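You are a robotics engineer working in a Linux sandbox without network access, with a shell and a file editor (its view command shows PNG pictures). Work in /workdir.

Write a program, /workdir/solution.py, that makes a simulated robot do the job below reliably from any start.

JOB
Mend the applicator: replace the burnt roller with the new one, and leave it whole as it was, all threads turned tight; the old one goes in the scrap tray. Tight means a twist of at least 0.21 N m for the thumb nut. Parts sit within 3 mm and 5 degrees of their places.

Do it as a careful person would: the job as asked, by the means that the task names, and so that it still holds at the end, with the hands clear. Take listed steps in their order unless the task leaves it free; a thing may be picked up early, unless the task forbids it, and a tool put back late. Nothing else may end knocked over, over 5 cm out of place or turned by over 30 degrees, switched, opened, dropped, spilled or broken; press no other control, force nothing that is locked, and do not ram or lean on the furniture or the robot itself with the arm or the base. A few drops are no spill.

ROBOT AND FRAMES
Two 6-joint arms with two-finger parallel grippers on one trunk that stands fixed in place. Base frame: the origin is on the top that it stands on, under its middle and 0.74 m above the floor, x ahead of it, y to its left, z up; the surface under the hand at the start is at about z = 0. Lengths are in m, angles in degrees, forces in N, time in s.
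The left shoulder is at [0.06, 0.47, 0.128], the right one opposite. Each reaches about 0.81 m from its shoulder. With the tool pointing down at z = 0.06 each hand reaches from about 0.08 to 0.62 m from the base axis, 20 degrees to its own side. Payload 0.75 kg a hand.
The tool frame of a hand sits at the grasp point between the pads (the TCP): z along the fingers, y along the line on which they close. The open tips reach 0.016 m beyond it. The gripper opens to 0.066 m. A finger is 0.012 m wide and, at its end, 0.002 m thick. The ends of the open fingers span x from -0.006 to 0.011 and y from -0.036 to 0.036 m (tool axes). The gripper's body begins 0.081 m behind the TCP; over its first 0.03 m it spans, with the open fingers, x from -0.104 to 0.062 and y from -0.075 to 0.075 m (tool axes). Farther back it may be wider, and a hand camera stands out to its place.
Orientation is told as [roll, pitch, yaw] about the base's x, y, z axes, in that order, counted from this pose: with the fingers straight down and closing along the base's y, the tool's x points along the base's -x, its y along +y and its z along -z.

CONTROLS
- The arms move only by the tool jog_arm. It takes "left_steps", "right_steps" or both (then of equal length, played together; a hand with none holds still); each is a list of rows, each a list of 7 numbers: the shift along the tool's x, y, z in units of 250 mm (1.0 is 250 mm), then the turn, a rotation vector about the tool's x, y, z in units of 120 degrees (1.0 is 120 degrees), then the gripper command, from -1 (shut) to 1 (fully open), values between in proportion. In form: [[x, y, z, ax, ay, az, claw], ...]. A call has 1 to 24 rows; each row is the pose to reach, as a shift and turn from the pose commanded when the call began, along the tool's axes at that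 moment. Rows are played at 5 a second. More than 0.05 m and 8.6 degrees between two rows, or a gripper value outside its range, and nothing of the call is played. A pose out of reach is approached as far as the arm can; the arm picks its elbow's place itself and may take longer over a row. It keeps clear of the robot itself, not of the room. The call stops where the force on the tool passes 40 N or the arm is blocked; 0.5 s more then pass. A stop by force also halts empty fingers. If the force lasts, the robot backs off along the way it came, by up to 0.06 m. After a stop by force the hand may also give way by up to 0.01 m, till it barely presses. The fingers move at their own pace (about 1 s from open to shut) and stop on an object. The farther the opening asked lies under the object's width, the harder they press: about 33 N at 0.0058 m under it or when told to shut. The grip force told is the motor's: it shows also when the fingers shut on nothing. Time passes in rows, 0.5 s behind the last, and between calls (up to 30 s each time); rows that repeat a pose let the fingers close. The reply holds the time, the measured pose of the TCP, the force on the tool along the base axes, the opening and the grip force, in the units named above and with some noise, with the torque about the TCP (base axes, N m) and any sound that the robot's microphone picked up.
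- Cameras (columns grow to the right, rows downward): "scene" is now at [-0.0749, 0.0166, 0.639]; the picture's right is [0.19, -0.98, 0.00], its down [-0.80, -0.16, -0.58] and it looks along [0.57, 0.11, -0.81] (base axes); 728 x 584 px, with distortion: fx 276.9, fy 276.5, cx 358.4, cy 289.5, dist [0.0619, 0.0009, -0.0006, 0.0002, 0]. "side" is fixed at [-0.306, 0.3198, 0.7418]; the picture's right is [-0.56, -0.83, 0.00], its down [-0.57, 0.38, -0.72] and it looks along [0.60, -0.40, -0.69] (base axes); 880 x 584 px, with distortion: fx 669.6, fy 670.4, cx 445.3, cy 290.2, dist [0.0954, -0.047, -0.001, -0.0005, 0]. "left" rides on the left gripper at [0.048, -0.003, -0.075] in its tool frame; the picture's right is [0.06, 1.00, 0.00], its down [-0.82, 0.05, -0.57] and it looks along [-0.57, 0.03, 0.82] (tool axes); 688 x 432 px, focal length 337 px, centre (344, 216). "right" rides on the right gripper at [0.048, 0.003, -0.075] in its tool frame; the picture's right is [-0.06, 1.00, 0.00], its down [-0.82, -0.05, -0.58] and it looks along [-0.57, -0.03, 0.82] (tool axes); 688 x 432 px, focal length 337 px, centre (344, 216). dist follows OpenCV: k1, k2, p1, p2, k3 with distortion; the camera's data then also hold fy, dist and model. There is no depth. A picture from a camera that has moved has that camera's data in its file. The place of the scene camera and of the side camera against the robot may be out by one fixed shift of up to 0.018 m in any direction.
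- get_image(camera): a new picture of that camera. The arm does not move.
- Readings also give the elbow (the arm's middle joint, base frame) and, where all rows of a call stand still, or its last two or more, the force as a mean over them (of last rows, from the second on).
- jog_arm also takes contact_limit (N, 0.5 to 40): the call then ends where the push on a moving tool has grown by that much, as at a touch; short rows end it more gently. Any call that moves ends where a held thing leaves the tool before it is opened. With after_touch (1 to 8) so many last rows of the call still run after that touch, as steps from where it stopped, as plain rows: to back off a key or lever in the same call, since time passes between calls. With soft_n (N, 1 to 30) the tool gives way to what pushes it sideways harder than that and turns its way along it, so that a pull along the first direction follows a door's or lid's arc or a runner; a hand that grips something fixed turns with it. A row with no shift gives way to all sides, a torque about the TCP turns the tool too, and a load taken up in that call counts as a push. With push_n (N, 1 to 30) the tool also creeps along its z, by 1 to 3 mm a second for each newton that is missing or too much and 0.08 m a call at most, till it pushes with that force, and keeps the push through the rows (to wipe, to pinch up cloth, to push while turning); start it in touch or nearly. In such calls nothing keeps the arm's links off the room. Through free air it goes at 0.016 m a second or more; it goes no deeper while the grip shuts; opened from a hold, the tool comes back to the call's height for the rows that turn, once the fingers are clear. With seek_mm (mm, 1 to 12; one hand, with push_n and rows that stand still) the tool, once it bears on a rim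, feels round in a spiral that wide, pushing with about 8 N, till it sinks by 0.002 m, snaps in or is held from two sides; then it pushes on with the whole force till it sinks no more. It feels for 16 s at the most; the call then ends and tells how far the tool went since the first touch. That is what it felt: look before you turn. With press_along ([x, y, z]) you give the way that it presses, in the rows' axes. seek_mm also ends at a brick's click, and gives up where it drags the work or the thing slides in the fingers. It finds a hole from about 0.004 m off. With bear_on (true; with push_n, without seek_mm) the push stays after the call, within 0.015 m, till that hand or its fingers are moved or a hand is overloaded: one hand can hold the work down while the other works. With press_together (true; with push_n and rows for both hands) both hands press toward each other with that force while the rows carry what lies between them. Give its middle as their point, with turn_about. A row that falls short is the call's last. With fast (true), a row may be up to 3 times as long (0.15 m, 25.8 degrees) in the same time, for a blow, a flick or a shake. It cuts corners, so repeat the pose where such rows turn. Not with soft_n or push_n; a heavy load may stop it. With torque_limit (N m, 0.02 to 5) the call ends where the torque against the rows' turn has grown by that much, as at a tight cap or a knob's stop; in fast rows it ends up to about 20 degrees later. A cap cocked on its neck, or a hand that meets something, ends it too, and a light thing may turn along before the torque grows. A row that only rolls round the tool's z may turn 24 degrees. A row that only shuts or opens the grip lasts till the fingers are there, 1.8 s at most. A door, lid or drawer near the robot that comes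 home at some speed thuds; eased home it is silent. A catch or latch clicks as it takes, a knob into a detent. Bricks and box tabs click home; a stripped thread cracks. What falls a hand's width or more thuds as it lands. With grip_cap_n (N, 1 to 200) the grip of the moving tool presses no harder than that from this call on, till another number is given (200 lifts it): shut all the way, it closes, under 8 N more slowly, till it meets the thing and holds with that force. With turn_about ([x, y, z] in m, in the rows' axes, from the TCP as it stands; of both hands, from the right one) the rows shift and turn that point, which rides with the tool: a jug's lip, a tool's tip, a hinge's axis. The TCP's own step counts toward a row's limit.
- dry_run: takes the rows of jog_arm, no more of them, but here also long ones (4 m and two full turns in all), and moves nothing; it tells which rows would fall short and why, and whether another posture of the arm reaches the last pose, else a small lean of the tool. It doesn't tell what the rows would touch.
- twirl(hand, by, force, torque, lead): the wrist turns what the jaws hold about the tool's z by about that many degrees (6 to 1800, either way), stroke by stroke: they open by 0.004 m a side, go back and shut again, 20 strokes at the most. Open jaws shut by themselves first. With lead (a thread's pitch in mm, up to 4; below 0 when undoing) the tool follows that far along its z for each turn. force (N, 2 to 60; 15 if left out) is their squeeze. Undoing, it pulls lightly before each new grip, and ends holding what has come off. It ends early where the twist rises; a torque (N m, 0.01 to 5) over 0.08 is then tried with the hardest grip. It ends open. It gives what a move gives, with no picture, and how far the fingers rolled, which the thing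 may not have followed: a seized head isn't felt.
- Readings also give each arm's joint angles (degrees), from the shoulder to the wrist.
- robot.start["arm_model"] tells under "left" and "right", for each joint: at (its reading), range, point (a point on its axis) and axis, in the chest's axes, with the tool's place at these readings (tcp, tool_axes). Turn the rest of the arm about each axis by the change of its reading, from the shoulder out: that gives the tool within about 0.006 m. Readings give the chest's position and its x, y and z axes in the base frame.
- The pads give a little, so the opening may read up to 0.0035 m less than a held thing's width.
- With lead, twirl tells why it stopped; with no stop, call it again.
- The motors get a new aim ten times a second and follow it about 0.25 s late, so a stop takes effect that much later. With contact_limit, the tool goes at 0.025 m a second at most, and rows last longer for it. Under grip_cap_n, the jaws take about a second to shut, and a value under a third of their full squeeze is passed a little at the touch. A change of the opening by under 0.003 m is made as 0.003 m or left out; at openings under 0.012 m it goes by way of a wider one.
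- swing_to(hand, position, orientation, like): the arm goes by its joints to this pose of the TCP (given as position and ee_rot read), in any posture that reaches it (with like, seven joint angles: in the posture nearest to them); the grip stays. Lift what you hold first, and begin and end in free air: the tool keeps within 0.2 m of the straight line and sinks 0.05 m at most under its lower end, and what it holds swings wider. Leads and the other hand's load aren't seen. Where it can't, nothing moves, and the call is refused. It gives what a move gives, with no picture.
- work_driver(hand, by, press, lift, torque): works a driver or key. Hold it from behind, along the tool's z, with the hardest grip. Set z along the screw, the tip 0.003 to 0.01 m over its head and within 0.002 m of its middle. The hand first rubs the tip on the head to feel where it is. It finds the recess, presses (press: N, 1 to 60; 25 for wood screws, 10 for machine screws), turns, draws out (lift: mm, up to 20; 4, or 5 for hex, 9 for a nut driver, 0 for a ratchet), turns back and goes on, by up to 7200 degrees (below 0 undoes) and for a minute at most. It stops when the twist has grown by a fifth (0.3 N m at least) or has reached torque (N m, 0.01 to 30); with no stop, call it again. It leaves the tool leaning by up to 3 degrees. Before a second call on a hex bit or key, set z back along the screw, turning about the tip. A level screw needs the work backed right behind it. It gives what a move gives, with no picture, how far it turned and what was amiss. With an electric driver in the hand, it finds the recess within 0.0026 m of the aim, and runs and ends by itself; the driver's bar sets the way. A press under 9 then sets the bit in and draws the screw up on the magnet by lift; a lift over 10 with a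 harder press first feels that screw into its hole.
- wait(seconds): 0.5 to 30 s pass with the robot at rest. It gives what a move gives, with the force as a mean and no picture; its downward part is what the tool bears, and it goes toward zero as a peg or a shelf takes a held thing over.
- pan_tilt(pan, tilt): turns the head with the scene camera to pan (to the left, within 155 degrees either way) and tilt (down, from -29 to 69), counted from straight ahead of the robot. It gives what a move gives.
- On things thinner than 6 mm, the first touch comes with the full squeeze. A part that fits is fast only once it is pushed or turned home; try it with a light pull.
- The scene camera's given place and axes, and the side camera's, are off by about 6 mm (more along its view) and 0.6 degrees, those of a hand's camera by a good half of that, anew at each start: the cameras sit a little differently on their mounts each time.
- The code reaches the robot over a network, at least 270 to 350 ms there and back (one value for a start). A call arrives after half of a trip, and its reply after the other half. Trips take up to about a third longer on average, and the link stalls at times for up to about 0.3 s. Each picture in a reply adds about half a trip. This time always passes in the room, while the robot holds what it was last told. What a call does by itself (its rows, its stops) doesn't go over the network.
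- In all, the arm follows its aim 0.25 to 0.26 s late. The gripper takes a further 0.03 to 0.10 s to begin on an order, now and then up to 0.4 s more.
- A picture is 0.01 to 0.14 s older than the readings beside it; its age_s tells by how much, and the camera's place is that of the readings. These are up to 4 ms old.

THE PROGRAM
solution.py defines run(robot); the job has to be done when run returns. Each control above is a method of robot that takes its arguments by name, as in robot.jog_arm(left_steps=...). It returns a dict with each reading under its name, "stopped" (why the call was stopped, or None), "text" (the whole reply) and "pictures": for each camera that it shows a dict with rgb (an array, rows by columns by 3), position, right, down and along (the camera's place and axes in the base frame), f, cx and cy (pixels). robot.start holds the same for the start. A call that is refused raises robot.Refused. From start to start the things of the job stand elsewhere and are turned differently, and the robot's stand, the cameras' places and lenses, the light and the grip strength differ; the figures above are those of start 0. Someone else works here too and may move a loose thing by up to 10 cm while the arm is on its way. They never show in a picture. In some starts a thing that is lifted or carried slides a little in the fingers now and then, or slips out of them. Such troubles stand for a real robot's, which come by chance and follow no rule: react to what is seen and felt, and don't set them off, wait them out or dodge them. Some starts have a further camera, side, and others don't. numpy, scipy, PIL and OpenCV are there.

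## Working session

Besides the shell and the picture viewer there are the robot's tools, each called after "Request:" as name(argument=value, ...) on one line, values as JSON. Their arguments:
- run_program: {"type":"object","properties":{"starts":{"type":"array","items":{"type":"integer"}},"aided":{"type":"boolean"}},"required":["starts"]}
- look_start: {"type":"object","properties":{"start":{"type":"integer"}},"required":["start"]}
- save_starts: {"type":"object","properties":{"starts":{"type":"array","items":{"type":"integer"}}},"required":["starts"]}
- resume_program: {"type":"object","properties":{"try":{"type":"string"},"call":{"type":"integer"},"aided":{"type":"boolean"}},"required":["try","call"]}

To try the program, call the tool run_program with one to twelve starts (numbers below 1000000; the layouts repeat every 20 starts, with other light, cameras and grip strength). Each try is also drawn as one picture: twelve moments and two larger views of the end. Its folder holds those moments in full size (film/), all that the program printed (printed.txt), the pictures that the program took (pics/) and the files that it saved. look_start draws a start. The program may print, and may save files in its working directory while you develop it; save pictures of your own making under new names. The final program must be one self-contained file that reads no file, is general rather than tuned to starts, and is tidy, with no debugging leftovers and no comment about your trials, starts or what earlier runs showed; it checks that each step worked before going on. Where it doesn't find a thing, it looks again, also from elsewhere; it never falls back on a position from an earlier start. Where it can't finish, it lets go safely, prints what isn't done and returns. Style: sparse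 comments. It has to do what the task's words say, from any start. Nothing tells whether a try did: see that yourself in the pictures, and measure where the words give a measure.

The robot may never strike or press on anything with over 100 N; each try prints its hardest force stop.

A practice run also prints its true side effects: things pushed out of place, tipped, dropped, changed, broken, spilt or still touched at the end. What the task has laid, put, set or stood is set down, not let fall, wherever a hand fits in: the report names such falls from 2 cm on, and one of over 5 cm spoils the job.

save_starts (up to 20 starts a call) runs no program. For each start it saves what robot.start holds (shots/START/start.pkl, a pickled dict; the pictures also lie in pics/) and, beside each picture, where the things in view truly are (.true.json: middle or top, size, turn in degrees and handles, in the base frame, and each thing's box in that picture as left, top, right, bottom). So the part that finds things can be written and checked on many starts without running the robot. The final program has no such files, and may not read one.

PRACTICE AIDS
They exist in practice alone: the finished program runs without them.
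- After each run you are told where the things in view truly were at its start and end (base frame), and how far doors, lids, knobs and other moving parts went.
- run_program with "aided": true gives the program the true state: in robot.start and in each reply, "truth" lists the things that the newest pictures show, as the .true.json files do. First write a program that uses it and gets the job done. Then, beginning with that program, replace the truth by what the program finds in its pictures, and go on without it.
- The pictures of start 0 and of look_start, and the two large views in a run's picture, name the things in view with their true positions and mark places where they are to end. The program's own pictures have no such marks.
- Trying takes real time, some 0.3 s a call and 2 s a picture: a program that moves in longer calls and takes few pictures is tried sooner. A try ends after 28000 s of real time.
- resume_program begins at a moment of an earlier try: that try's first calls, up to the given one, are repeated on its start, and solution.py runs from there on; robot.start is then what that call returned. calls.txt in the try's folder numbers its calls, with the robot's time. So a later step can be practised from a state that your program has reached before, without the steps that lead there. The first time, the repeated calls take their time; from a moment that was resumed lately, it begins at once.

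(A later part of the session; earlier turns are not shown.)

```bash
cd /workdir; cat src/d_vision.py src/e_arm.py
```

```text
# ---------------------------------------------------------------- outline fitting

class View:
    """One picture. Poses given to it lead from a thing's frame to the camera's."""

    def __init__(self, picture):
        self.rgb = np.asarray(picture['rgb'], np.float32)
        self.smooth = cv2.GaussianBlur(self.rgb, (0, 0), 0.8)
        self.size = np.array(self.rgb.shape[1::-1])
        self.f = np.array([picture['f'], picture.get('fy', picture['f'])])
        self.centre = np.array([picture['cx'], picture['cy']]) - 0.5
        self.dist = np.array(picture.get('dist', np.zeros(5)), float)
        self.told = pose(squared_up([picture[k] for k in ('right', 'down', 'along')]), picture['position'])
        self.camera, self.doubt = self.told, 3.  # doubt: about the camera's height, in mm
        self.blind = np.zeros(self.rgb.shape[:2], bool)
        self.ridges = self.table = None

    def project(self, points):
        q = points[..., :2] / np.maximum(points[..., 2:], 1e-3)
        if self.dist.any():
            k1, k2, p1, p2, k3 = self.dist
            q = np.clip(q, -2, 2)
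            x, y = q[..., 0], q[..., 1]
            r = x * x + y * y
            s = 1 + r * (k1 + r * (k2 + r * k3))
            q = np.stack([x * s + 2 * p1 * x * y + p2 * (r + 2 * x * x),
                          y * s + p1 * (r + 2 * y * y) + 2 * p2 * x * y], -1)
        return q * self.f + self.centre

    def pixels(self, world_points):
        return self.project(apply(inv(self.camera), world_points))

    def on_level(self, pixels, z):
        """World points at height z that these pixels show."""
        q = (np.reshape(pixels, (-1, 1, 2)) - self.centre) / self.f
        q = cv2.undistortPoints(q, np.eye(3), self.dist).reshape(-1, 2)
        d = np.column_stack([q, np.ones(len(q))]) @ self.camera[:3, :3].T
        return self.camera[:3, 3] + d * (z - self.camera[2, 3]) / np.minimum(d[:, 2:], -1e-3)

    def sample(self, uv, image=None):
        uv = uv.astype(np.float32)
        return cv2.remap(self.smooth if image is None else image, uv[..., 0], uv[..., 1], cv2.INTER_LINEAR,
                         borderMode=cv2.BORDER_REPLICATE)

    def sees(self, uv):
        ij = np.clip(uv.round().astype(int), 0, self.size - 1)
        return (uv > 3).all(-1) & (uv < self.size - 4).all(-1) & ~self.blind[ij[..., 1], ij[..., 0]]

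    def mask(self, points):
        """Leave out what these world points enclose."""
        seen = apply(inv(self.camera), points)
        uv = self.project(seen[seen[:, 2] > 0.03])
        if len(uv) > 2:
            self.blind |= cv2.fillConvexPoly(np.zeros(self.blind.shape, np.uint8), cv2.convexHull(uv.astype(np.int32)), 1) > 0

    def colours(self, points):
        """Colours of those points (in the camera's frame) that are in the picture."""
        uv = self.project(points)
        uv = uv[(points[:, 2] > 0.02) & self.sees(uv)]
        return self.sample(uv[None])[0] if len(uv) else np.zeros((0, 3))

    def tints(self, points):
        """Brightness, redness and yellowness against the table, as logarithms."""
        if self.table is None:
            grid = np.mgrid[0.05:0.42:0.015, -0.35:0.36:0.015, 0:1].reshape(3, -1).T
            colours = self.colours(apply(inv(self.camera), grid))
            if len(colours) < 20:
                colours = self.smooth[::20, ::20].reshape(-1, 3)
            redness = np.log((colours[:, 0] + 3) / (colours[:, 1] + 3))
            colours = colours[redness < np.percentile(redness, 15) + 0.2]
            self.table = np.median(colours[colours.sum(1) >= np.percentile(colours.sum(1), 40)], axis=0)
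        r, g, b = np.log((self.colours(points) + 3) / (self.table + 3)).T
        return np.column_stack([g, r - g, g - b])

    def outline(self, shapes, T, others=(), spacing=5.):
        """Visible edge points of the shapes, with their pixels and normals."""
        eye = inv(T)[:3, 3]
        step = spacing * np.clip(norm(eye) * 0.85, 0.07, 0.8) / self.f[0]
        points, along = (np.concatenate(x) for x in zip(*[e for s in shapes for e in s.edges(eye, step)]))
        seen = apply(T, points)
        keep = (seen[:, 2] > 0.02) & self.sees(self.project(seen))
        for group, place in [(shapes, T), *others]:
            local, eye = apply(inv(place), seen), inv(place)[:3, 3]
            for shape in group:
                keep &= ~shape.hides(local, eye)
        points, uv = points[keep], self.project(seen[keep])
        tangent = unit(self.project(apply(T, points + 1e-4 * along[keep])) - uv)
        return points, uv, tangent[:, ::-1] * [1, -1]

    def crossings(self, uv, normal, reach):
        """Offsets and strengths of the picture's edges along each normal."""
        s = np.arange(-reach - 1.5, reach + 1.6, 0.5)
        line = uv[:, None] + s[:, None] * normal[:, None]
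        beside = (normal[:, ::-1] * [1, -1])[:, None]
        colour = sum(self.sample(line + k * beside) for k in (-1.2, 0, 1.2)) / 3
        g = norm(colour[:, 2:] - colour[:, :-2], axis=2) / np.sqrt(colour[:, 1:-1].mean(2) + 15)
        a, b, c = g[:, :-2], g[:, 1:-1], g[:, 2:]
        peak = (b > a) & (b >= c)
        g = b * peak
        strength = g ** 2 / (g ** 2 + 1) * np.sqrt(g / (g.max(1, keepdims=True) + 1e-6))
        return s[2:-2] + 0.25 * peak * (a - c) / np.minimum(a - 2 * b + c, -1e-6), strength

    def best_shifts(self, uv, normal, reach, count=3):
        """Shifts in the picture that lay an outline best on edges of the same direction."""
        if self.ridges is None:
            soft = cv2.GaussianBlur(self.rgb, (0, 0), 1.6)
            scale = 8 * np.sqrt(soft.mean(2, keepdims=True) + 15)
            gx, gy = cv2.Sobel(soft, -1, 1, 0) / scale, cv2.Sobel(soft, -1, 0, 1) / scale
            xx, xy, yy = (gx * gx).sum(2), (gx * gy).sum(2), (gy * gy).sum(2)
            angles = np.arange(12, dtype=np.float32) * np.pi / 12
            g = [np.sqrt(np.abs(xx * c * c + 2 * xy * c * s + yy * s * s)) for c, s in zip(np.cos(angles), np.sin(angles))]
            g = [np.maximum(g[k] - g[k - 6], 0) * ~self.blind for k in range(12)]
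            self.ridges = [np.pad(x / (x + 0.5), 80) for x in g]
        reach = int(min(reach, 80))
        side, corners = 2 * reach + 1, uv.round().astype(int) + 80 - reach
        kinds = np.round(np.arctan2(normal[:, 1], normal[:, 0]) * 12 / np.pi).astype(int) % 12
        score = sum(self.ridges[k][v:v + side, u:u + side] for (u, v), k in zip(corners, kinds)) / len(uv)
        tops = np.argwhere(score >= cv2.dilate(score, np.ones((9, 9), np.uint8)))
        tops = tops[np.argsort(-score[tuple(tops.T)])[:count]]
        return [(score[v, u], np.array([u, v]) - reach) for v, u in tops]


class Fit:
    """Pose of shapes in a view, drawn toward a guess.

    slack is how far the guess may be off: shifts (mm) and turns about the pivot, along the given axes.
    quality is the share of the outline that lies on edges.
    """

    def __init__(self, view, shapes, guess, slack, pivot=(0, 0, 0), others=(), axes=np.eye(3)):
        self.view, self.shapes, self.guess, self.others, self.axes = view, shapes, guess, others, axes
        self.slack, self.pivot = np.array(slack, float), np.array(pivot, float)
        self.T, self.quality, self.count = guess, 0., 0

    def at(self, x):
        return self.guess @ nudge(np.r_[self.axes @ x[:3], self.axes @ x[3:]], self.pivot)

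    def flow(self, x, points):
        uv = self.view.project(apply(self.at(x), points))
        return np.stack([self.view.project(apply(self.at(x + 0.01 * e), points)) - uv for e in np.eye(6)], -1) / 0.01

    def refine(self, x=np.zeros(6), widths=(5, 3, 2, 1.5, 1, 1, 0.8)):
        for width in widths:
            points, uv, normal = self.view.outline(self.shapes, self.at(x), self.others)
            if len(points) < 8:
                return self
            offset, strength = self.view.crossings(uv, normal, np.ceil(2.5 * width + 1))
            J = np.einsum('nij,ni->nj', self.flow(x, points), normal)
            dx = np.zeros(6)
            for _ in range(3):
                w = strength * np.exp(-0.5 * ((offset - (J @ dx)[:, None]) / width) ** 2)
                total = w.sum(1)
                trust = total / (total + 0.3) / (2 * width) ** 2
                aim = (w * offset).sum(1) / (total + 1e-9)
                dx = np.linalg.solve(J.T @ (J * trust[:, None]) + np.diag(self.slack ** -2),
                                     J.T @ (trust * aim) - x / self.slack ** 2)
            x = x + dx
        hits = (strength * (np.abs(offset - (J @ dx)[:, None]) < 1.2)).max(1)
        if hits.mean() > self.quality:
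            self.T, self.quality, self.count, self.x = self.at(x), hits.mean(), len(points), x
            self.points, self.hits = points, hits
        return self

    @property
    def pose(self):
        return self.view.camera @ self.T

    def tint(self, share=1.):
        """The tint within the outline, taken from its darkest share."""
        middle = self.points.mean(0)
        tints = self.view.tints(apply(self.T, middle + 0.65 * (self.points - middle)))
        tints = tints[np.argsort(tints[:, 0])[:int(share * len(tints))]]
        return np.median(tints, axis=0) if len(tints) else np.full(3, np.inf)

    def search(self, reach, starts=(np.zeros(6),), tries=3):
        seeds = []
        for start in starts:
            points, uv, normal = self.view.outline(self.shapes, self.at(start), self.others, spacing=7.)
            if len(points) < 8:
                continue
            middle = points.mean(0)
            for score, shift in self.view.best_shifts(uv, normal, reach):
                goal, x = self.view.project(apply(self.at(start), middle)) + shift, start
                for _ in range(2):
                    J, give = self.flow(x, middle), self.slack ** 2 * [1, 1, 1, 1, 1, 0]
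                    miss = goal - self.view.project(apply(self.at(x), middle))
                    x = x + give * (J.T @ np.linalg.solve((J * give) @ J.T + 0.01 * np.eye(2), miss))
                seeds.append((score, x))
        for _, x in sorted(seeds, key=lambda seed: -seed[0])[:tries]:
            self.refine(x, widths=(3, 2, 2, 1.5, 1, 1, 0.8))
        return self


def sightings(view, shapes, lie, spots, yaws, spread):
    """Likely poses, best first, of a thing within spread of the spots; lie is its pose over a spot."""
    back, found = inv(view.camera), []
    for x, y, z in spots:
        seen = apply(back, [x, y, z])
        if seen[2] < 0.05 or not view.sees(view.project(seen)):
            continue
        for yaw in yaws:
            points, uv, normal = view.outline(shapes, back @ standing(x, y, z, yaw) @ lie, spacing=4.)
            if len(points) < 10:
                continue
            middle = apply(standing(x, y, z, yaw) @ lie, points.mean(0))
            for score, shift in view.best_shifts(uv, normal, spread * view.f[0] / seen[2] + 2, 2):
                step = view.on_level(view.pixels(middle) + shift, middle[2])[0] - middle
                if norm(step) < 2 * spread:
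                    found.append((score * len(points) / (len(points) + 8), x + step[0], y + step[1], z, yaw))
    given = np.full((1, 4), np.inf)
    for _, *place in sorted(found, reverse=True):
        if norm((given - place) * [1, 1, 2, 0.6 * MM], axis=1).min() > 0.012:
            given = np.vstack([given, place])
            yield standing(*place) @ lie


def variants(axis, values):
    return [np.eye(6)[axis] * value for value in values]


def finger_outline(side, width):
    return (FINGER + [0, width / 2 / MM, 0]) * [1, side, 1]


def finger_mask(view, mount, width):
    mask = np.zeros(view.blind.shape, np.uint8)
    for side in (-1, 1):
        top, a, b, c, low = view.project(apply(inv(mount), finger_outline(side, width) * MM))
        knee = a + (top - a) * 72 / (top - a)[1]
        corners = [a, b, c, c + 3 * (low - c), (side * 2000, 2000), (side * 2000, knee[1]), knee]
        cv2.fillPoly(mask, [np.round(corners).astype(np.int32)], 1)
    return cv2.dilate(mask, np.ones((7, 7), np.uint8)) > 0


def fit_mount(view, mount, width):
    """Where a hand camera truly sits, from the outline of the fingers."""
    shapes = []
    for side in (-1, 1):
        top, a, b, c, low = finger_outline(side, width)
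        shapes += [Lines(top, a), Lines(b, c), Lines(b, c), Lines(c, low)]
    depths = [np.r_[mount[:3, 2] * d, 0, 0, 0] for d in np.arange(-12, 12.1, 1.5)]
    fit = Fit(view, shapes, inv(mount), (3, 3, 5, 0.3, 0.3, 0.3), mount[:3, 3]).search(30, depths)
    return inv(fit.T), fit.quality



# ---------------------------------------------------------------- arms

JOINTS = [0, 1, 3, 4, 5, 6]
OPEN = 0.066


def tool_axes(rpy):
    return Rotation.from_euler('xyz', rpy, degrees=True).as_matrix() @ FINGERS_DOWN


class Chain:
    def __init__(self, model, chest):
        self.at, self.range = np.array(model['at'])[JOINTS], np.array(model['range'])[JOINTS]
        self.axes = unit(np.array(model['axis'])[JOINTS] @ chest[:3, :3].T)
        self.points = apply(chest, np.array(model['point'])[JOINTS])
        self.home = chest @ pose(squared_up(model['tool_axes']), model['tcp'])

    def links(self, q):
        T, axes, points = np.eye(4), [], []
        for axis, point, R in zip(self.axes, self.points, turn(self.axes * (q - self.at)[:, None])):
            axes.append(T[:3, :3] @ axis)
            points.append(apply(T, point))
            T = T @ pose(R, point - R @ point)
        return T @ self.home, np.array(axes), np.array(points)

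    def tool(self, q):
        return self.links(q)[0]

    def solve(self, goal, q):
        """Joint angles for a pose, near q, or None."""
        for _ in range(40):
            T, axes, points = self.links(q)
            miss = gap(T, goal)
            if np.abs(miss).max() < 0.01:
                return q
            J = np.hstack([np.radians(np.cross(axes, T[:3, 3] - points)) / MM, axes]).T
            step = np.linalg.solve(J.T @ J + 1e-4 * np.eye(6), J.T @ miss)
            q = q + step * min(1, 25 / np.abs(step).max())
        return None


class Arm:
    """One arm. Poses are true ones, as far as the calibration knows.

    A joint sticks while its command lies within a band round its angle, so each command leads by that band's edge.
    """

    def __init__(self, robot, name):
        self.robot, self.name, self.side = robot, name, 1 if name == 'left' else -1
        start = robot.start
        self.chain = Chain(start['arm_model'][name], pose(squared_up(start['chest axes']), start['chest position']))
        self.shoulder = self.chain.points[1]
        self.errors = np.zeros(12)  # of the joints' readings, and of the camera's mount
        self.claw, self.command, self.anchored = 1., None, False
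        self.drift, self.way = np.zeros(6), np.zeros(6)
        self.held, self.hold = None, None  # the part in the fingers, and its pose in the tool's frame
        self.read(start)
        self.mount = inv(self.chain.tool(self.q)) @ View(start['pictures'][name]).told
        self.rest = facing(self.shoulder[0] + 0.09, self.shoulder[1] - 0.19 * self.side, 0.26, -45 * self.side)

    def read(self, reply):
        told = pose(tool_axes(reply[self.name + '_ee_rot']), reply[self.name + '_position'])
        angles = np.array(reply[self.name + '_joint angles'])[JOINTS]
        exact = self.chain.solve(told, angles)
        self.q = angles if exact is None else exact
        self.width, self.squeeze = reply[self.name + '_grip_width'], reply[self.name + '_grasp_force']
        self.support, self.twist = reply[self.name + '_force'][2], -told[:3, 2] @ reply[self.name + '_moment']
        return reply

    def tool_at(self, q):
        return self.chain.tool(q + self.errors[:6])

    @property
    def tool(self):
        return self.tool_at(self.q)

    def camera(self, q, errors):
        return self.chain.tool(q + errors[:6]) @ nudge(errors[6:], UP * 0.01) @ self.mount

    @property
    def eye(self):
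        """The camera in the tool's frame."""
        return nudge(self.errors[6:], UP * 0.01) @ self.mount

    def picture(self):
        return View(self.robot.get_image(camera=self.name)['pictures'][self.name])

    def look(self):
        view = self.picture()
        view.q, view.camera = self.q, self.camera(self.q, self.errors)
        view.blind = finger_mask(view, self.mount, self.width)
        return view

    def load(self):
        """The held part as something that hides others from the hand's camera."""
        return [(self.held.shapes, inv(self.eye) @ self.hold)] if self.held else []

    def hide_in(self, view):
        joints = self.chain.links(self.q + self.errors[:6])[2]
        ball = 0.045 * np.vstack([np.eye(3), -np.eye(3)])
        for a, b in ((1, 2), (2, 4)):
            view.mask(np.vstack([joints[a] + ball, joints[b] + ball]))
        view.mask(apply(self.tool, hand_points(self.width)[0]))

    def bearing(self, point):
        out = point - self.shoulder
        return np.degrees(np.arctan2(out[1], out[0]))

    def angles(self, goal, near=None):
        """Readings at which the tool is at this pose, or None."""
        wrist = apply(goal, -0.2 * UP)
        if norm(wrist - self.shoulder) > 0.62:
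            return None
        if near is None:
            bearing = self.bearing(wrist)
            near = np.array([-self.side * bearing, 20, 60, 0, 100, 0])
            near[5] = -self.side * wrap(bearing - yaw_of(goal @ pose(FINGERS_DOWN)))
        q = self.chain.solve(goal, near + self.errors[:6])
        if q is None:
            return None
        q = q - self.errors[:6]
        margin = np.array([5, 3, 22, 5, 3, 5])
        return q if (q > self.chain.range[:, 0] + margin).all() and (q < self.chain.range[:, 1] - margin).all() else None

    def band(self, q):
        reach = norm((self.chain.tool(q)[:3, 3] - self.shoulder)[:2])
        return (np.array([0, 0.12 - 3.07 * reach, -0.43, 0, 0.03, 0]) + self.drift,
                np.array([0.1, 0.2 + 1.9 * reach, 0.48, 0.04, 0.22, 0.1]))

    def at_ease(self):
        return self.chain.tool(self.q + self.band(self.q)[0])

    def anchor(self):
        """Make the command known again. Only in free air."""
        self.drift, self.way, self.anchored = np.zeros(6), np.zeros(6), True
        self.command = self.at_ease()
        rpy = Rotation.from_matrix(self.command[:3, :3] @ FINGERS_DOWN).as_euler('xyz', degrees=True)
        with suppress(self.robot.Refused):
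            self.read(self.robot.swing_to(hand=self.name, position=self.command[:3, 3].tolist(), orientation=rpy.tolist(),
                                          like=np.insert(self.q, 2, 0).tolist()))

    def play(self, steps, claws=None, **options):
        """Play steps from the commanded pose. Tells why the call was stopped, if it was."""
        rows = [[*(step[:3, 3] / 0.25).tolist(), *(turn_of(step) / 120).tolist(), claw]
                for step, claw in zip(steps, claws or [self.claw] * len(steps))]
        return self.jog(rows, steps[-1], **options)

    def jog(self, rows, step, **options):
        try:
            stopped = self.read(self.robot.jog_arm(**{self.name + '_steps': rows}, **options))['stopped']
        except self.robot.Refused as reason:
            raise Trouble(f'a move was refused: {reason}') from None
        self.command = self.chain.tool(self.q) if stopped else self.command @ step
        self.anchored = self.anchored and not stopped
        if self.held and (self.width < self.held.width - 0.008 or stopped and 'left the tool' in stopped):
            part, self.held = self.held, None
            part.last_seen = self.tool[:3, 3]
            raise Trouble(f'the {part.name} slipped from the fingers')
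        return stopped

    def line(self, *goals, pace=25., q=None):
        """Joint angles along straight lines through the goals, pace mm apart, or None."""
        q = self.q if q is None else q
        path, here = [], self.tool_at(q)
        for goal in goals:
            d = gap(here, goal)
            count = int(np.ceil(max(norm(d[:3]) / pace, norm(d[3:]) / 5.5, 0.5)))
            for k in range(1, count + 1):
                q = self.angles(between(here, goal, k / count), q)
                if q is None:
                    return None
                path.append(q)
            here = goal
        return path

    def sweep(self, start, end):
        """Joint angles from start to end, each joint at its own steady pace."""
        tools = [self.tool_at(q) for q in np.linspace(start, end, 9)]
        steps = np.array([gap(a, b) for a, b in zip(tools, tools[1:])])
        count = 8 * max(norm(steps[:, :3], axis=1).max() / 22, norm(steps[:, 3:], axis=1).max() / 5.5)
        return list(np.linspace(start, end, int(count) + 2)[1:])

    def follow(self, path, free=True):
        last, commands = self.q, []
        for q in path:
            middle, half = self.band(q)
            moving = np.abs(q - last) > 0.02
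            self.way = np.where(moving, np.sign(q - last), self.way)
            self.aim = q + middle + half * self.way
            commands.append(self.chain.tool(self.aim))
            last = np.where(moving, q, last)
        d = gap(self.command, commands[0])
        count = int(max(norm(d[:3]) / 45, norm(d[3:]) / 8)) + 1
        commands = [between(self.command, commands[0], k / count) for k in range(1, count)] + commands + commands[-1:]
        for k in range(0, len(commands), 24):
            stopped = self.play([inv(self.command) @ T for T in commands[k:k + 24]])
            if stopped:
                raise Trouble(f'the {self.name} arm was stopped: {stopped}')
        if free:
            self.drift = self.drift + 0.35 * np.clip(path[-1] - self.q, -1, 1)

    def move(self, *goals, pace=25., free=True):
        """Go in straight lines through the goals. Tells by how much the tool is off the last one."""
        path = self.line(*goals, pace=pace)
        if path is None:
            raise Trouble(f'the {self.name} hand does not reach {goals[-1][:3, 3].round(2)}')
        self.follow(path, free)
        return gap(goals[-1], self.tool)

    def rise(self, height, pace=12.):
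        """Go straight up, as far as the arm reaches. Tells by how much the tool falls short."""
        for share in np.arange(1, 0, -0.1):
            if self.line(raised(self.tool, height * share), pace=pace):
                return -self.move(raised(self.tool, height * share), pace=pace, free=False)[2] * MM
        return 0.

    def lower(self, goal, start, step, push):
        """Come down on the goal's vertical in steps till the tool bears on something. Tells how far above the goal."""
        free = max(self.support, 4.)
        for height in np.arange(start - step, -0.012, -step):
            miss = self.move(raised(goal, height), free=False)
            if self.support > free + push or miss[2] > 3 + push / 2:
                break
        return self.tool[2, 3] - goal[2, 3]

    def roll(self, angle, pace=20., **options):
        """Turn about the tool's z alone."""
        count = int(np.ceil(abs(angle) / pace))
        rows = [[0., 0., 0., 0., 0., float(angle * k / count / 120), self.claw] for k in range(1, count + 1)]
        return self.jog(rows, pose(turn(UP * angle)), **options)

    def grip(self, width, force=200.):
        before, self.claw = self.claw, float(np.clip(2 * width / OPEN - 1, -1, 1))
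        self.way = np.zeros(6)
        self.play([inv(self.command) @ self.at_ease()] * 3, [before, self.claw, self.claw], grip_cap_n=force)


class Calibration:
    """Errors of both arms and the applicator's place, fitted to all views of the applicator."""

    PIVOT = np.array([0, -0.02, 0.08])
    ARM_SLACK = np.array([2.5] * 6 + [0.7] * 3 + [0.35] * 3)

    def __init__(self, arms, rough):
        self.arms, self.rough, self.sights = arms, rough, []
        self.x = np.zeros(3 + 12 * len(arms))
        self.slack = np.r_[12, 12, 2, np.tile(self.ARM_SLACK, len(arms))]

    def place(self, x=None):
        x = self.x if x is None else x
        return self.rough @ standing(x[0] * MM, x[1] * MM, 0, x[2])

    def share(self, arm):
        return 3 + 12 * self.arms.index(arm) + np.arange(12)

    def knows(self, arm):
        return sum(sight[0] is arm for sight in self.sights)

    def miss(self, x, arm, q, T):
        seen = inv(self.place(x)) @ arm.camera(q, x[self.share(arm)]) @ T
        return np.r_[(apply(seen, self.PIVOT) - self.PIVOT) / MM / 0.7, turn_of(seen) / 0.3]

    def add(self, arm, q, T):
        self.sights.append((arm, q, T))
        for _ in range(3):
            H, g = np.diag(self.slack ** -2), -self.x / self.slack ** 2
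            for sight in self.sights:
                miss, used = self.miss(self.x, *sight), np.r_[0, 1, 2, self.share(sight[0])]
                J = np.zeros((6, len(self.x)))
                for k in used:
                    J[:, k] = (self.miss(self.x + 0.01 * np.eye(len(self.x))[k], *sight) - miss) / 0.01
                H, g = H + J.T @ J, g - J.T @ miss
            self.x = self.x + np.linalg.solve(H, g)
        for each in self.arms:
            each.errors = self.x[self.share(each)]
```

```bash
cd /workdir; cat src/f_world.py
```

```text
# ---------------------------------------------------------------- things

THREAD = 0.008  # how high above its seat the nut comes free
TABLE_TINT = np.array([(-0.75, 0.35), (-0.1, 0.1), (-0.12, 0.12)])


def within(tints, bounds):
    return ((bounds[:, 0] < tints) & (tints < bounds[:, 1])).all(-1)


def circle(middle, radius):
    a = np.linspace(0, 2 * np.pi, 24, endpoint=False)
    return middle + radius * np.column_stack([np.cos(a), np.sin(a), 0 * a])


def table_spots(step, x=(0, 0.56), y=(-0.45, 0.46)):
    return np.mgrid[x[0]:x[1]:step, y[0]:y[1]:step, 0:1].reshape(3, -1).T


def grasp(spot, pad, yaw=0, tilt=0):
    """The tool in a part's frame, when spot on the part lies at pad on the tool (mm)."""
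    return facing(*np.array(spot) * MM, yaw) @ pose(turn((0, tilt, 0))) @ pose(None, -np.array(pad) * MM)


class Thing:
    """tint bounds its brightness, redness and yellowness; clear is the least quality of a true fit from near by."""

    def __init__(self, name, shapes, tint, clear, radius, yaws):
        self.name, self.shapes, self.tint, self.clear, self.radius = name, shapes, np.array(tint), clear, radius
        self.lies, self.middle, self.dark_share = [(np.eye(4), yaws)], np.zeros(3), 1.
        self.pose, self.last_seen, self.seated = None, None, False

    def lose(self):
        if self.pose is not None:
            self.last_seen = apply(self.pose, self.middle)
        self.pose, self.seated = None, False

    def looks_like(self, fit, leeway=0.):
        least = self.clear if norm(fit.T[:3, 3]) < 0.4 else 0.43
        return fit.quality > least - leeway and fit.count > 13 and bool(within(fit.tint(self.dark_share), self.tint))


class Part(Thing):
    """A part that slides down pins to its seat, from entry above it. tilts are the other ways in which it may lie."""

    def __init__(self, name, shapes, tint, clear, radius, seat, entry, width, grasps, tilts=(), yaws=(0,)):
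        super().__init__(name, shapes, tint, clear, radius, yaws)
        self.seat, self.entry, self.width, self.opening = standing(*seat), entry, width, width + 0.02
        self.rise = 0.  # how far above its seat it rests
        self.grasps = self.pulls = grasps
        self.points = np.concatenate([p for shape in shapes for z in (-1, 1) for p, _ in shape.edges(np.array([1, 1, z]), 0.008)])
        self.middle = UP * self.points[:, 2].max() / 2
        self.spins = [standing(0, 0, 0, yaw) for yaw in (range(0, 360, 15) if len(yaws) == 1 else (0,))]
        for tilt in tilts:
            T = pose(turn((0, tilt, 0))) @ pose(None, -self.middle)
            self.lies.append((raised(T, -apply(T, self.points)[:, 2].min()), range(0, 360, 20) if tilt % 180 else (0,)))

    @property
    def rest(self):
        return raised(self.seat, self.rise)

    @property
    def stands(self):
        return lean_of(self.pose) < 10 and self.pose[2, 3] < 0.005

    @property
    def lift(self):
        return self.entry - self.rise + 0.02 if self.seated else 0.06


def roller(name, tint, clear, dark_share):
    grasps = [grasp((0, 0, 35), (2, 0, 2), tilt=tilt) for tilt in (0, 10, -10, 20, -20)]
    grasps += [grasp((0, 0, 31), (3.5, 0, 8), tilt=tilt) for tilt in (40, -50)]
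    part = Part(name, ROLLER, tint, clear, 0.018, (0, 0, 0.034), 0.064, 0.0358, grasps, tilts=(90,))
    part.dark_share = dark_share
    part.spins += [nudge(np.array([0, 0, 0, 180, 0, 0]), part.middle) @ spin for spin in part.spins]
    return part


def thumb_nut():
    grasps = [grasp((0, 0, 14), (0, 0, 6))]
    grasps += [grasp((0, 0, 13), (3.5, 0, 9), tilt=tilt) for tilt in (20, -20, 40, -50)]
    grasps += [grasp((0, 0, 11), (3.5, 0, 11), tilt=tilt) for tilt in (130, -140)]
    return Part('thumb nut', NUT, [(-2.8, -0.9), (-0.25, 0.15), (-0.35, 0.1)], 0.44, 0.016,
                (0, -0.046, 0.099), 0.014, 0.0305, grasps, tilts=(90, 180, 42))


def bridge():
    """It is put on by the stud's hole, where a push does not tip it, and pulled off between pillar and roller."""
    part = Part('bridge', BRIDGE, [(-1.6, 0.4), (0.03, 0.4), (0.27, 1.1)], 0.56, 0.05, (0, -0.035, 0.087), 0.026, 0.0257,
                [grasp((0, -9, 6), (3.3, 0, 12), yaw) for yaw in (90, -90)], yaws=range(0, 360, 15))
    part.pulls = [grasp((0, 11.5, 6), (3.3, 0, 12), yaw) for yaw in (90, -90)]
    return part


class Bench:
    """What is known of the things on the table."""

    def __init__(self):
        self.machine = Thing('applicator', MACHINE, [(-9, 9)] * 3, 0.36, 0.15, range(-30, 31, 10))
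        self.leaflet = Thing('leaflet', LEAFLET, [(-0.6, 0.9), (-0.15, 0.1), (-0.22, 0.1)], 0.43, 0.21, range(-125, -54, 7))
        self.tray = Thing('scrap tray', TRAY, [(-1.8, 0), (0.38, 1.4), (-0.3, 0.3)], 0.42, 0.085, range(0, 180, 12))
        self.nut, self.bridge = thumb_nut(), bridge()
        self.old = roller('burnt roller', [(-2.1, -0.4), (0.14, 0.68), (-0.15, 0.65)], 0.38, 0.5)
        self.new = roller('new roller', [(-0.9, 0.6), (-0.2, 0.08), (-0.28, 0.08)], 0.35, 1.)
        self.parts = [self.nut, self.bridge, self.old, self.new]
        self.nut.seated = self.bridge.seated = self.old.seated = True

    @property
    def scrapped(self):
        if self.old.pose is None or self.tray.pose is None:
            return False
        return bool((np.abs(apply(inv(self.tray.pose) @ self.old.pose, self.old.middle)) < (0.05, 0.04, 0.036)).all())

    def set_machine(self, T):
        self.machine.pose = T
        for part in self.parts:
            if part.seated:
                part.pose = T @ part.rest

    def assembly(self, but=None):
        return MACHINE + [s for part in self.parts if part.seated and part is not but for s in placed(part.shapes, part.rest)]

    def things(self, but=None):
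        return [thing for thing in (self.machine, self.leaflet, self.tray, *self.parts)
                if thing.pose is not None and thing is not but]

    def solids(self, but=None):
        return STAND + [Placed(shape, thing.pose) for thing in self.things(but) for shape in thing.shapes
                        if not isinstance(shape, Lines)]

    def floors(self, thing, step, **bounds):
        """A grid of spots on which a thing could lie: on the table, the applicator or the tray."""
        if thing not in self.parts:
            return table_spots(step, **bounds)
        shapes = placed(self.assembly(), self.machine.pose) + placed(TRAY, self.tray.pose)
        spots, heights = table_spots(step / 3, **bounds), np.arange(0.1, 0, -0.001)
        columns = (spots[:, None] + heights[:, None] * UP).reshape(-1, 3)
        inside = distance(shapes, columns).reshape(len(spots), -1) < 0
        spots[:, :2] = np.round(spots[:, :2] / step) * step
        spots[:, 2] = np.where(inside.any(1), heights[inside.argmax(1)], 0)
        return np.unique(spots[~inside[:, 0]], axis=0)

    def share(self, view, points, tint=TABLE_TINT, also=()):
        """How many of these points are in sight, and the share of them that has this tint."""
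        hidden = np.any([shape.hides(points, view.camera[:3, 3]) for shape in (*self.solids(), *also)], axis=0)
        tints = view.tints(apply(inv(view.camera), points[~hidden]))
        return len(tints), within(tints, tint).sum() / (len(tints) + 1)

    def bare(self, view, middle, radius):
        count, share = self.share(view, np.vstack([circle(middle, radius * k) for k in (0.3, 0.65, 1)]))
        return count > 55 and share > 0.85

    def fit(self, view, thing, T, slack, others=()):
        """A fit of a thing near the pose T, with the slack along the table's axes."""
        shapes = self.assembly() if thing is self.machine else thing.shapes
        return Fit(view, shapes, inv(view.camera) @ T, slack, thing.middle, [(self.solids(thing), inv(view.camera)), *others],
                   T[:3, :3].T)

    def find(self, view, thing, spots, spread, fallen=False):
        """The best fit of a thing near one of the spots, or None. Only a fallen thing may lie in any way."""
        solids, shapes = self.solids(thing), self.assembly() if thing is self.machine else thing.shapes

        def possible(T):
            middle = apply(T, [thing.middle]) + 0.004 * UP
            if distance(solids, middle)[0] < 0.006 or any(s.hides(middle + 0.01 * UP, view.camera[:3, 3])[0] for s in solids):
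                return False
            if not fallen:
                return True
            points = apply(T, thing.points)
            return -0.012 < min(distance(solids, points).min(), points[:, 2].min()) < 0.005

        def merit(fit):
            return fit.quality * fit.count / (fit.count + 10)

        def apart(fit):
            count, share = self.share(view, circle(fit.pose[:3, 3] * [1, 1, 0], thing.radius + 0.012), also=placed(shapes, fit.pose))
            return fallen or thing not in self.parts or share > 0.5

        def refined(T):
            return self.fit(view, thing, T, (10, 10, view.doubt, 0.5, 0.5, 6)).refine(widths=(3, 2, 1.5, 1, 1))

        fits = [refined(T) for lie, yaws in thing.lies[:None if fallen else 1]
                for T in islice(filter(possible, sightings(view, shapes, lie, spots, yaws, spread)), 10)]
        if fits and thing is self.bridge:
            fits.append(refined(max(fits, key=merit).pose @ standing(0, 0, 0, 180)))
        fits = sorted((fit for fit in fits if thing.looks_like(fit, 0.2) and apart(fit)), key=merit, reverse=True)
        if fallen and fits:
            askew = max((self.fit(view, thing, fit.pose, (6, 6, 6, 12, 12, 8)).refine() for fit in fits[:4]), key=merit)
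            if merit(askew) > merit(fits[0]) + 0.1:
                fits = [askew]
        return fits[0] if fits and thing.looks_like(fits[0]) else None
```

```bash
cd /workdir; cat src/g_hands.py
```

```text
# ---------------------------------------------------------------- looking and handling

class Hands:
    """Finding, taking and setting down."""

    def __init__(self, robot):
        self.robot, self.bench = robot, Bench()
        self.arms = [Arm(robot, 'left'), Arm(robot, 'right')]
        self.calibration, self.overview = None, None

    def nearest_arm(self, point=None):
        if point is None:
            point = (self.bench.machine.pose @ self.bench.nut.seat)[:3, 3]
        return min(self.arms, key=lambda arm: norm(arm.shoulder - point))

    # ------------------------------------------------------------ from afar

    def look_around(self, camera='scene'):
        """A picture of the bench. The applicator, once known, tells where the camera truly is."""
        view, machine = View(self.robot.get_image(camera=camera)['pictures'][camera]), self.bench.machine
        for arm in self.arms:
            arm.hide_in(view)
        view.doubt = 12.
        if machine.pose is not None:
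            fit = self.bench.fit(view, machine, machine.pose, (20, 20, 12, 0.5, 0.5, 2)).search(30)
            if machine.looks_like(fit):
                view.camera, view.doubt = levelled(machine.pose) @ inv(fit.T), 3.
        return view

    def overviews(self):
        """One picture after another: ahead, from the side camera if there is one, and with the head turned."""
        self.clear_hands()
        self.overview = self.look_around()
        yield self.overview
        if 'side' in self.robot.start['pictures']:
            self.clear_hands()
            yield self.look_around('side')
        for pan, tilt in ((40, 60), (-40, 60)):
            self.clear_hands()
            self.robot.pan_tilt(pan=pan, tilt=tilt)
            view = self.look_around()
            self.robot.pan_tilt(pan=0, tilt=58)
            yield view

    def get_ready(self):
        for arm in self.arms:
            arm.anchor()
            mount, quality = fit_mount(View(self.robot.start['pictures'][arm.name]), arm.mount, arm.width)
            arm.follow(arm.sweep(arm.q, arm.angles(arm.rest)))
            if quality < 0.6:
                mount, quality = max((mount, quality), fit_mount(arm.picture(), arm.mount, arm.width), key=lambda x: x[1])
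            arm.mount = mount

    def survey(self):
        bench = self.bench
        if self.overview is None:
            self.get_ready()
        for view in self.overviews():
            if bench.machine.pose is None and (fit := bench.find(view, bench.machine, table_spots(0.1), 0.06)):
                bench.set_machine(levelled(fit.pose))
                view.camera, view.doubt = bench.machine.pose @ inv(fit.T), 3.
            for thing, spots, spread in ((bench.leaflet, table_spots(0.15, (0.3, 0.7)), 0.09),
                                         (bench.tray, table_spots(0.1), 0.06), (bench.new, table_spots(0.06), 0.036)):
                if thing.pose is None and bench.machine.pose is not None and (fit := bench.find(view, thing, spots, spread)):
                    thing.pose = fit.pose
            if len(bench.things()) == 7:
                break
        if bench.machine.pose is None:
            raise Trouble('the applicator was not found')
        self.calibration = Calibration(self.arms, bench.machine.pose)

    def hints(self, thing):
        """Places where a lost thing may be, the likeliest first."""
        bench, is_part = self.bench, thing in self.bench.parts
        near = bench.machine.pose[:3, 3] if thing.last_seen is None else thing.last_seen
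        if thing.last_seen is not None:
            yield near
        for view in self.overviews():
            if fit := bench.find(view, thing, bench.floors(thing, 0.06, x=(-0.1, 0.6), y=(-0.5, 0.5)), 0.036, is_part):
                yield apply(fit.pose, thing.middle)
        yield from sorted(table_spots(0.12, (0.1, 0.47), (-0.36, 0.37)), key=lambda point: norm(point - near))[:14]

    def search(self, thing):
        for point in self.hints(thing):
            if self.look_for(thing, point, 0.19, 0.2):
                if thing.seated or thing is self.bench.tray or self.look_for(thing, apply(thing.pose, thing.middle), 0.1, 0.03):
                    return
                thing.pose = None
        raise Trouble(f'the {thing.name} was not found')

    # ------------------------------------------------------------ from near

    def look_for(self, thing, point, height, reach):
        """Look round a point with the nearer hand."""
        bench, arm = self.bench, self.nearest_arm(point)
        self.calibrate(arm)
        goal = self.viewpoint(arm, point, height)
        if goal is None:
            return False
        arm.grip(OPEN)
        self.travel(arm, goal)
        view, is_part = arm.look(), thing in bench.parts
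        if is_part and thing.pose is None and norm((point - apply(bench.machine.pose, thing.seat[:3, 3]))[:2]) < 0.04:
            self.sight(arm, view)
            if self.on_pins(view, thing):
                return True
        step = min(0.04, reach / 2)
        spots = bench.floors(thing, step, x=point[0] + np.array([-reach, reach]), y=point[1] + np.array([-reach, reach]))
        fit = bench.find(view, thing, spots, 0.65 * step, is_part)
        if fit:
            thing.pose = fit.pose
        return bool(fit)

    def sight(self, arm, view):
        """Fit the applicator in a hand's view, and learn the arm's errors from it."""
        bench, known = self.bench, self.calibration.knows(arm)
        slack, reach = [((12, 12, 10, 3, 3, 3), 70), ((4, 4, 4, 1.5, 1.5, 1.5), 30), ((2, 2, 2, 1, 1, 1), 16)][min(known, 2)]
        fit = Fit(view, bench.assembly(), inv(view.camera) @ self.calibration.place(), slack, Calibration.PIVOT, arm.load())
        fit.search(reach, variants(5, (-4, 0, 4) if known == 0 else (0,)), tries=5 if known == 0 else 3)
        if fit.quality < 0.36 or fit.count < 80:
            raise Trouble(f'the {arm.name} hand does not make out the applicator')
        before = self.calibration.place()
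        self.calibration.add(arm, view.q, fit.T)
        shift = self.calibration.place() @ inv(before)
        for thing in bench.things():
            thing.pose = shift @ thing.pose
        self.overview.camera = shift @ self.overview.camera
        view.camera = arm.camera(view.q, arm.errors)
        bench.set_machine(fit.pose)
        return fit

    def on_pins(self, view, part):
        """Whether a part is seen on its pins; notes how far above its seat."""
        fit = self.bench.fit(view, part, self.bench.machine.pose @ part.seat, (0.4, 0.4, 8, 0.5, 0.5, 0.5))
        for height in np.arange(0, 11, 2.5):
            fit.refine(np.eye(6)[2] * height, widths=(3, 2, 1.5, 1, 1))
        if part.looks_like(fit) and norm(fit.x[:2]) < 1.5:
            part.seated, part.rise = True, float(np.clip(fit.x[2] * MM, 0, THREAD))
            part.pose = self.bench.machine.pose @ part.rest
        else:
            part.lose()
        return fit if part.seated else None

    def spot(self, arm, view, thing, spread):
        """Renew a thing's pose from a hand's view."""
        if thing.seated:
            return self.sight(arm, view)
        fit = self.bench.fit(view, thing, thing.pose, (spread / MM, spread / MM, 2, 0.7, 0.7, 8), arm.load())
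        fit.search(spread * view.f[0] / norm(fit.guess[:3, 3]) + 6, tries=4)
        if not thing.looks_like(fit):
            thing.lose()
            raise Trouble(f'the {thing.name} is not where it was')
        thing.pose = fit.pose
        return fit

    def see_hold(self, arm, view):
        """Renew how the held part sits in the fingers. It is taken to have moved far only if that fits clearly better."""
        shapes, pads = placed(arm.held.shapes, arm.hold), (0.002, 0, 0.006)
        fit = Fit(view, shapes, inv(arm.eye), (3, 0.7, 3, 0.5, 0.5, 1.5), pads).search(30)
        far = 48 if fit.quality < arm.held.clear + 0.15 else 8
        starts = variants(4, range(-far, far + 1, 8)) + variants(0, range(-far, far + 1, 16))
        moved = Fit(view, shapes, inv(arm.eye), (far / 2, 0.7, 5, 1.5, far, 1.5), pads).search(50, starts, len(starts))
        if moved.quality > fit.quality + 0.07:
            fit = moved
        if fit.quality < arm.held.clear:
            raise Trouble(f'the {arm.held.name} cannot be made out in the fingers')
        arm.hold = arm.eye @ fit.T @ arm.hold
        return fit

    def viewpoint(self, arm, point, height, turned=0.):
        """A pose from which the hand's camera sees a point, turned away from looking straight outward, or None."""
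        solids = self.bench.solids(arm.held)
        for back, up in sorted(product(np.arange(-0.04, 0.25, 0.02), (0, 0.03, 0.06, 0.09)), key=lambda x: abs(x[0]) + 2 * x[1]):
            T = standing(*point[:2], height + up, arm.bearing(point)) @ standing(-back, 0, 0, turned) @ facing(-0.02, 0, 0, 0)
            q = arm.angles(T)
            if q is not None and q[2] > 45 and self.room(arm, [T], OPEN, solids).min() > 0.01:
                return T
        return None

    def calibrate(self, arm):
        for height, turned in ((0.21, 0), (0.18, 50), (0.165, -50), (0.19, 25), (0.2, -25)):
            if self.calibration.knows(arm) >= 3:
                return
            goal = self.viewpoint(arm, apply(self.bench.machine.pose, (0, -0.02, 0)), height, turned)
            if goal is not None:
                self.travel(arm, goal)
                with suppress(Trouble):
                    self.sight(arm, arm.look())
        if self.calibration.knows(arm) < 2:
            raise Trouble(f'the {arm.name} hand does not make out the applicator')

    # ------------------------------------------------------------ moving

    def room(self, arm, tools, width, solids, loaded=True):
        """The room to spare at each point of the hand and its load, at these poses."""
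        points, needs = hand_points(width)
        if loaded and arm.held:
            points, needs = np.vstack([points, apply(arm.hold, arm.held.points)]), np.r_[needs, [0.002] * len(arm.held.points)]
        points = np.concatenate([apply(T, points) for T in tools])
        return np.minimum(distance(solids, points), points[:, 2] + 0.001) - np.tile(needs, len(tools))

    def travel(self, arm, goal):
        """Go to a pose in free air, no higher than needed."""
        self.clear_hands(but=arm)
        if not arm.anchored:
            arm.anchor()
        solids, end, best = self.bench.solids(arm.held), arm.angles(goal), (-np.inf, None)
        if end is None:
            raise Trouble(f'the {arm.name} hand does not reach {goal[:3, 3].round(2)}')
        for height in np.arange(min(arm.tool[2, 3], goal[2, 3], 0.26), 0.27, 0.02):
            up, down = self.climb(arm, arm.q, height), self.climb(arm, end, height)
            across = arm.sweep(up[-1], down[-1])
            room = self.room(arm, [arm.tool_at(q) for q in across], arm.width, solids).min()
            if room > best[0] + 0.002:
                best = room, up[1:] + across + down[-2::-1]
            if room > 0.012:
                break
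        if best[0] < 0:
            raise Trouble(f'the {arm.name} hand has no free way')
        arm.follow(best[1])

    def climb(self, arm, q, height):
        """Joint angles straight up to a height, or as far as the arm reaches."""
        path = [q]
        for rise in np.arange(0.02, height - arm.tool_at(q)[2, 3] + 0.015, 0.02):
            higher = arm.angles(raised(arm.tool_at(q), rise), path[-1])
            if higher is None:
                break
            path.append(higher)
        return path

    def withdraw(self, arm):
        if norm(gap(arm.tool, arm.rest)[:3]) > 40:
            self.travel(arm, arm.rest)

    def clear_hands(self, but=None):
        for arm in self.arms:
            if arm is not but:
                self.withdraw(arm)

    def effort(self, arm, tool, lift, width, solids):
        """How awkward it is to come down to this pose from so far above it."""
        low = arm.angles(tool) if tilt_of(tool) < 56 else None
        high = None if low is None else arm.angles(raised(tool, lift), low)
        if high is None:
            return np.inf
        room = self.room(arm, [tool, raised(tool, lift / 2), raised(tool, lift)], width, solids, loaded=False)
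        if room.min() < 0:
            return np.inf
        return np.exp(-room / 0.006).sum() / 25 + 3 * (25 / (high[2] - 11)) ** 2 + (low[5] / 170) ** 4 + (tilt_of(tool) / 22) ** 2

    def easiest(self, arm, part, grip, places, lift):
        """The least effort with which a part is held at one of these places, and its pose there."""
        solids, poses = self.bench.solids(part), [T @ spin for T in places for spin in part.spins]
        efforts = [self.effort(arm, T @ grip, lift, part.opening, solids) for T in poses]
        return (min(efforts), poses[np.argmin(efforts)]) if poses else (np.inf, None)

    def plan(self, part, places, lift, most_tilt=180):
        """The arm, the grasp and the part's two poses that best bring it to one of the places, or None."""
        least, best = np.inf, None
        grips = [grip for grip in (part.pulls if part.seated else part.grasps) if tilt_of(grip) < most_tilt]
        for arm, grip in product(self.arms, grips):
            first, start = self.easiest(arm, part, grip, [part.pose], part.lift)
            if first < least:
                last, end = self.easiest(arm, part, grip, places, lift)
                if first + last < least:
                    least, best = first + last, (arm, grip, start, end)
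        return best

    def free_spots(self, part, near, lean):
        """Batches of poses on bare table with room for the fingers, the nearest first.

        A nut that leans by far more than a quarter turn is first stood on its rim.
        """
        bench, spots = self.bench, table_spots(0.03, (0.08, 0.42), (-0.39, 0.4))
        room = distance(bench.solids(part), spots + 0.005 * UP) - part.radius
        cost = norm((spots - near)[:, :2], axis=1) + 3 * np.maximum(0.07 - room, 0)
        if part is bench.nut and lean > 110:
            lie, yaws = part.lies[1][0], range(0, 360, 30)
        else:
            lie, yaws = np.eye(4), range(-90, 91, 30) if part is bench.bridge else (0,)
        bare = (spots[k] for k in np.argsort(cost) if room[k] > 0.03 and bench.bare(self.overview, spots[k], part.radius + 0.02))
        while batch := list(islice(bare, 4)):
            yield [standing(*spot, yaw) @ lie for spot in batch for yaw in yaws]

    # ------------------------------------------------------------ taking and leaving

    def take(self, arm, part, grip, start):
        """Grip a part and lift it clear."""
        spin = inv(part.pose) @ start

        def tool():
            return part.pose @ spin @ grip

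        self.calibrate(arm)
        arm.grip(part.opening if part.seated else OPEN)
        for back, spread in ((0.05, 0.003),) if part.seated else ((0.09, 0.025), (0.055, 0.006)):
            goal = tool()
            self.travel(arm, goal @ pose(None, -back * UP))
            self.spot(arm, arm.look(), part, spread)
            if norm(gap(goal, tool())[:3]) > 25 or norm(gap(goal, tool())[3:]) > 20:
                raise Trouble(f'the {part.name} lies elsewhere now')
        if not part.seated:
            arm.grip(part.opening)
        goal = tool()
        arm.move(raised(goal, 0.035), pace=10)
        if arm.move(raised(goal, 0.012), pace=8, free=False)[2] > 5 or arm.move(goal, pace=4, free=False)[2] > 5:
            raise Trouble(f'the fingers do not get down beside the {part.name}')
        arm.grip(0)
        lift = part.lift
        part.lose()
        if abs(arm.width - part.width) > 0.004:
            raise Trouble(f'the fingers missed the {part.name}')
        arm.held, arm.hold = part, inv(arm.tool) @ goal @ inv(grip)
        arm.hold[1, 3] = inv(grip)[1, 3]
        if arm.rise(lift, pace=8) > 0.015:
            arm.move(goal, pace=8, free=False)
            arm.held = None
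            raise Trouble(f'the {part.name} sticks')
        self.see_hold(arm, arm.look())

    def let_go(self, arm):
        """Open the fingers, and go up till the camera sees the part."""
        part = arm.held
        part.pose, arm.held = arm.tool @ arm.hold, None
        arm.grip(part.opening)
        arm.rise(0.05)

    def set_down(self, arm, place, floor=TABLE_TINT, by_feel=False):
        """Carry the held part to a place on a level surface of this tint, and leave it there."""
        part = arm.held
        self.travel(arm, raised(place @ inv(arm.hold), 0.065))
        view = arm.look()
        if not by_feel:
            self.see_hold(arm, view)
        foot = np.r_[apply(place, part.middle)[:2], apply(place, part.points)[:, 2].min() + 0.001]
        around = np.vstack([circle(foot, part.radius * k) for k in (0.7, 1.1, 1.5)])
        count, share = self.bench.share(view, around, floor, placed(part.shapes, arm.tool @ arm.hold))
        if count > 15 and share < 0.6:
            self.overview = self.look_around()
            raise Trouble(f'the place for the {part.name} is not free')
        goal, clear = place @ inv(arm.hold), 0.04 if by_feel else 0.008
        arm.move(raised(goal, clear + 0.012), pace=12)
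        arm.move(raised(goal, clear), pace=5, free=False)
        if abs(arm.lower(goal, clear, 0.002, 4)) > 0.007 and not by_feel:
            raise Trouble(f'the {part.name} does not come to rest where it should')
        self.let_go(arm)
        part.pose = place
        if tilt_of(goal) < 25:
            self.spot(arm, arm.look(), part, 0.005)
        else:
            part.lose()
```

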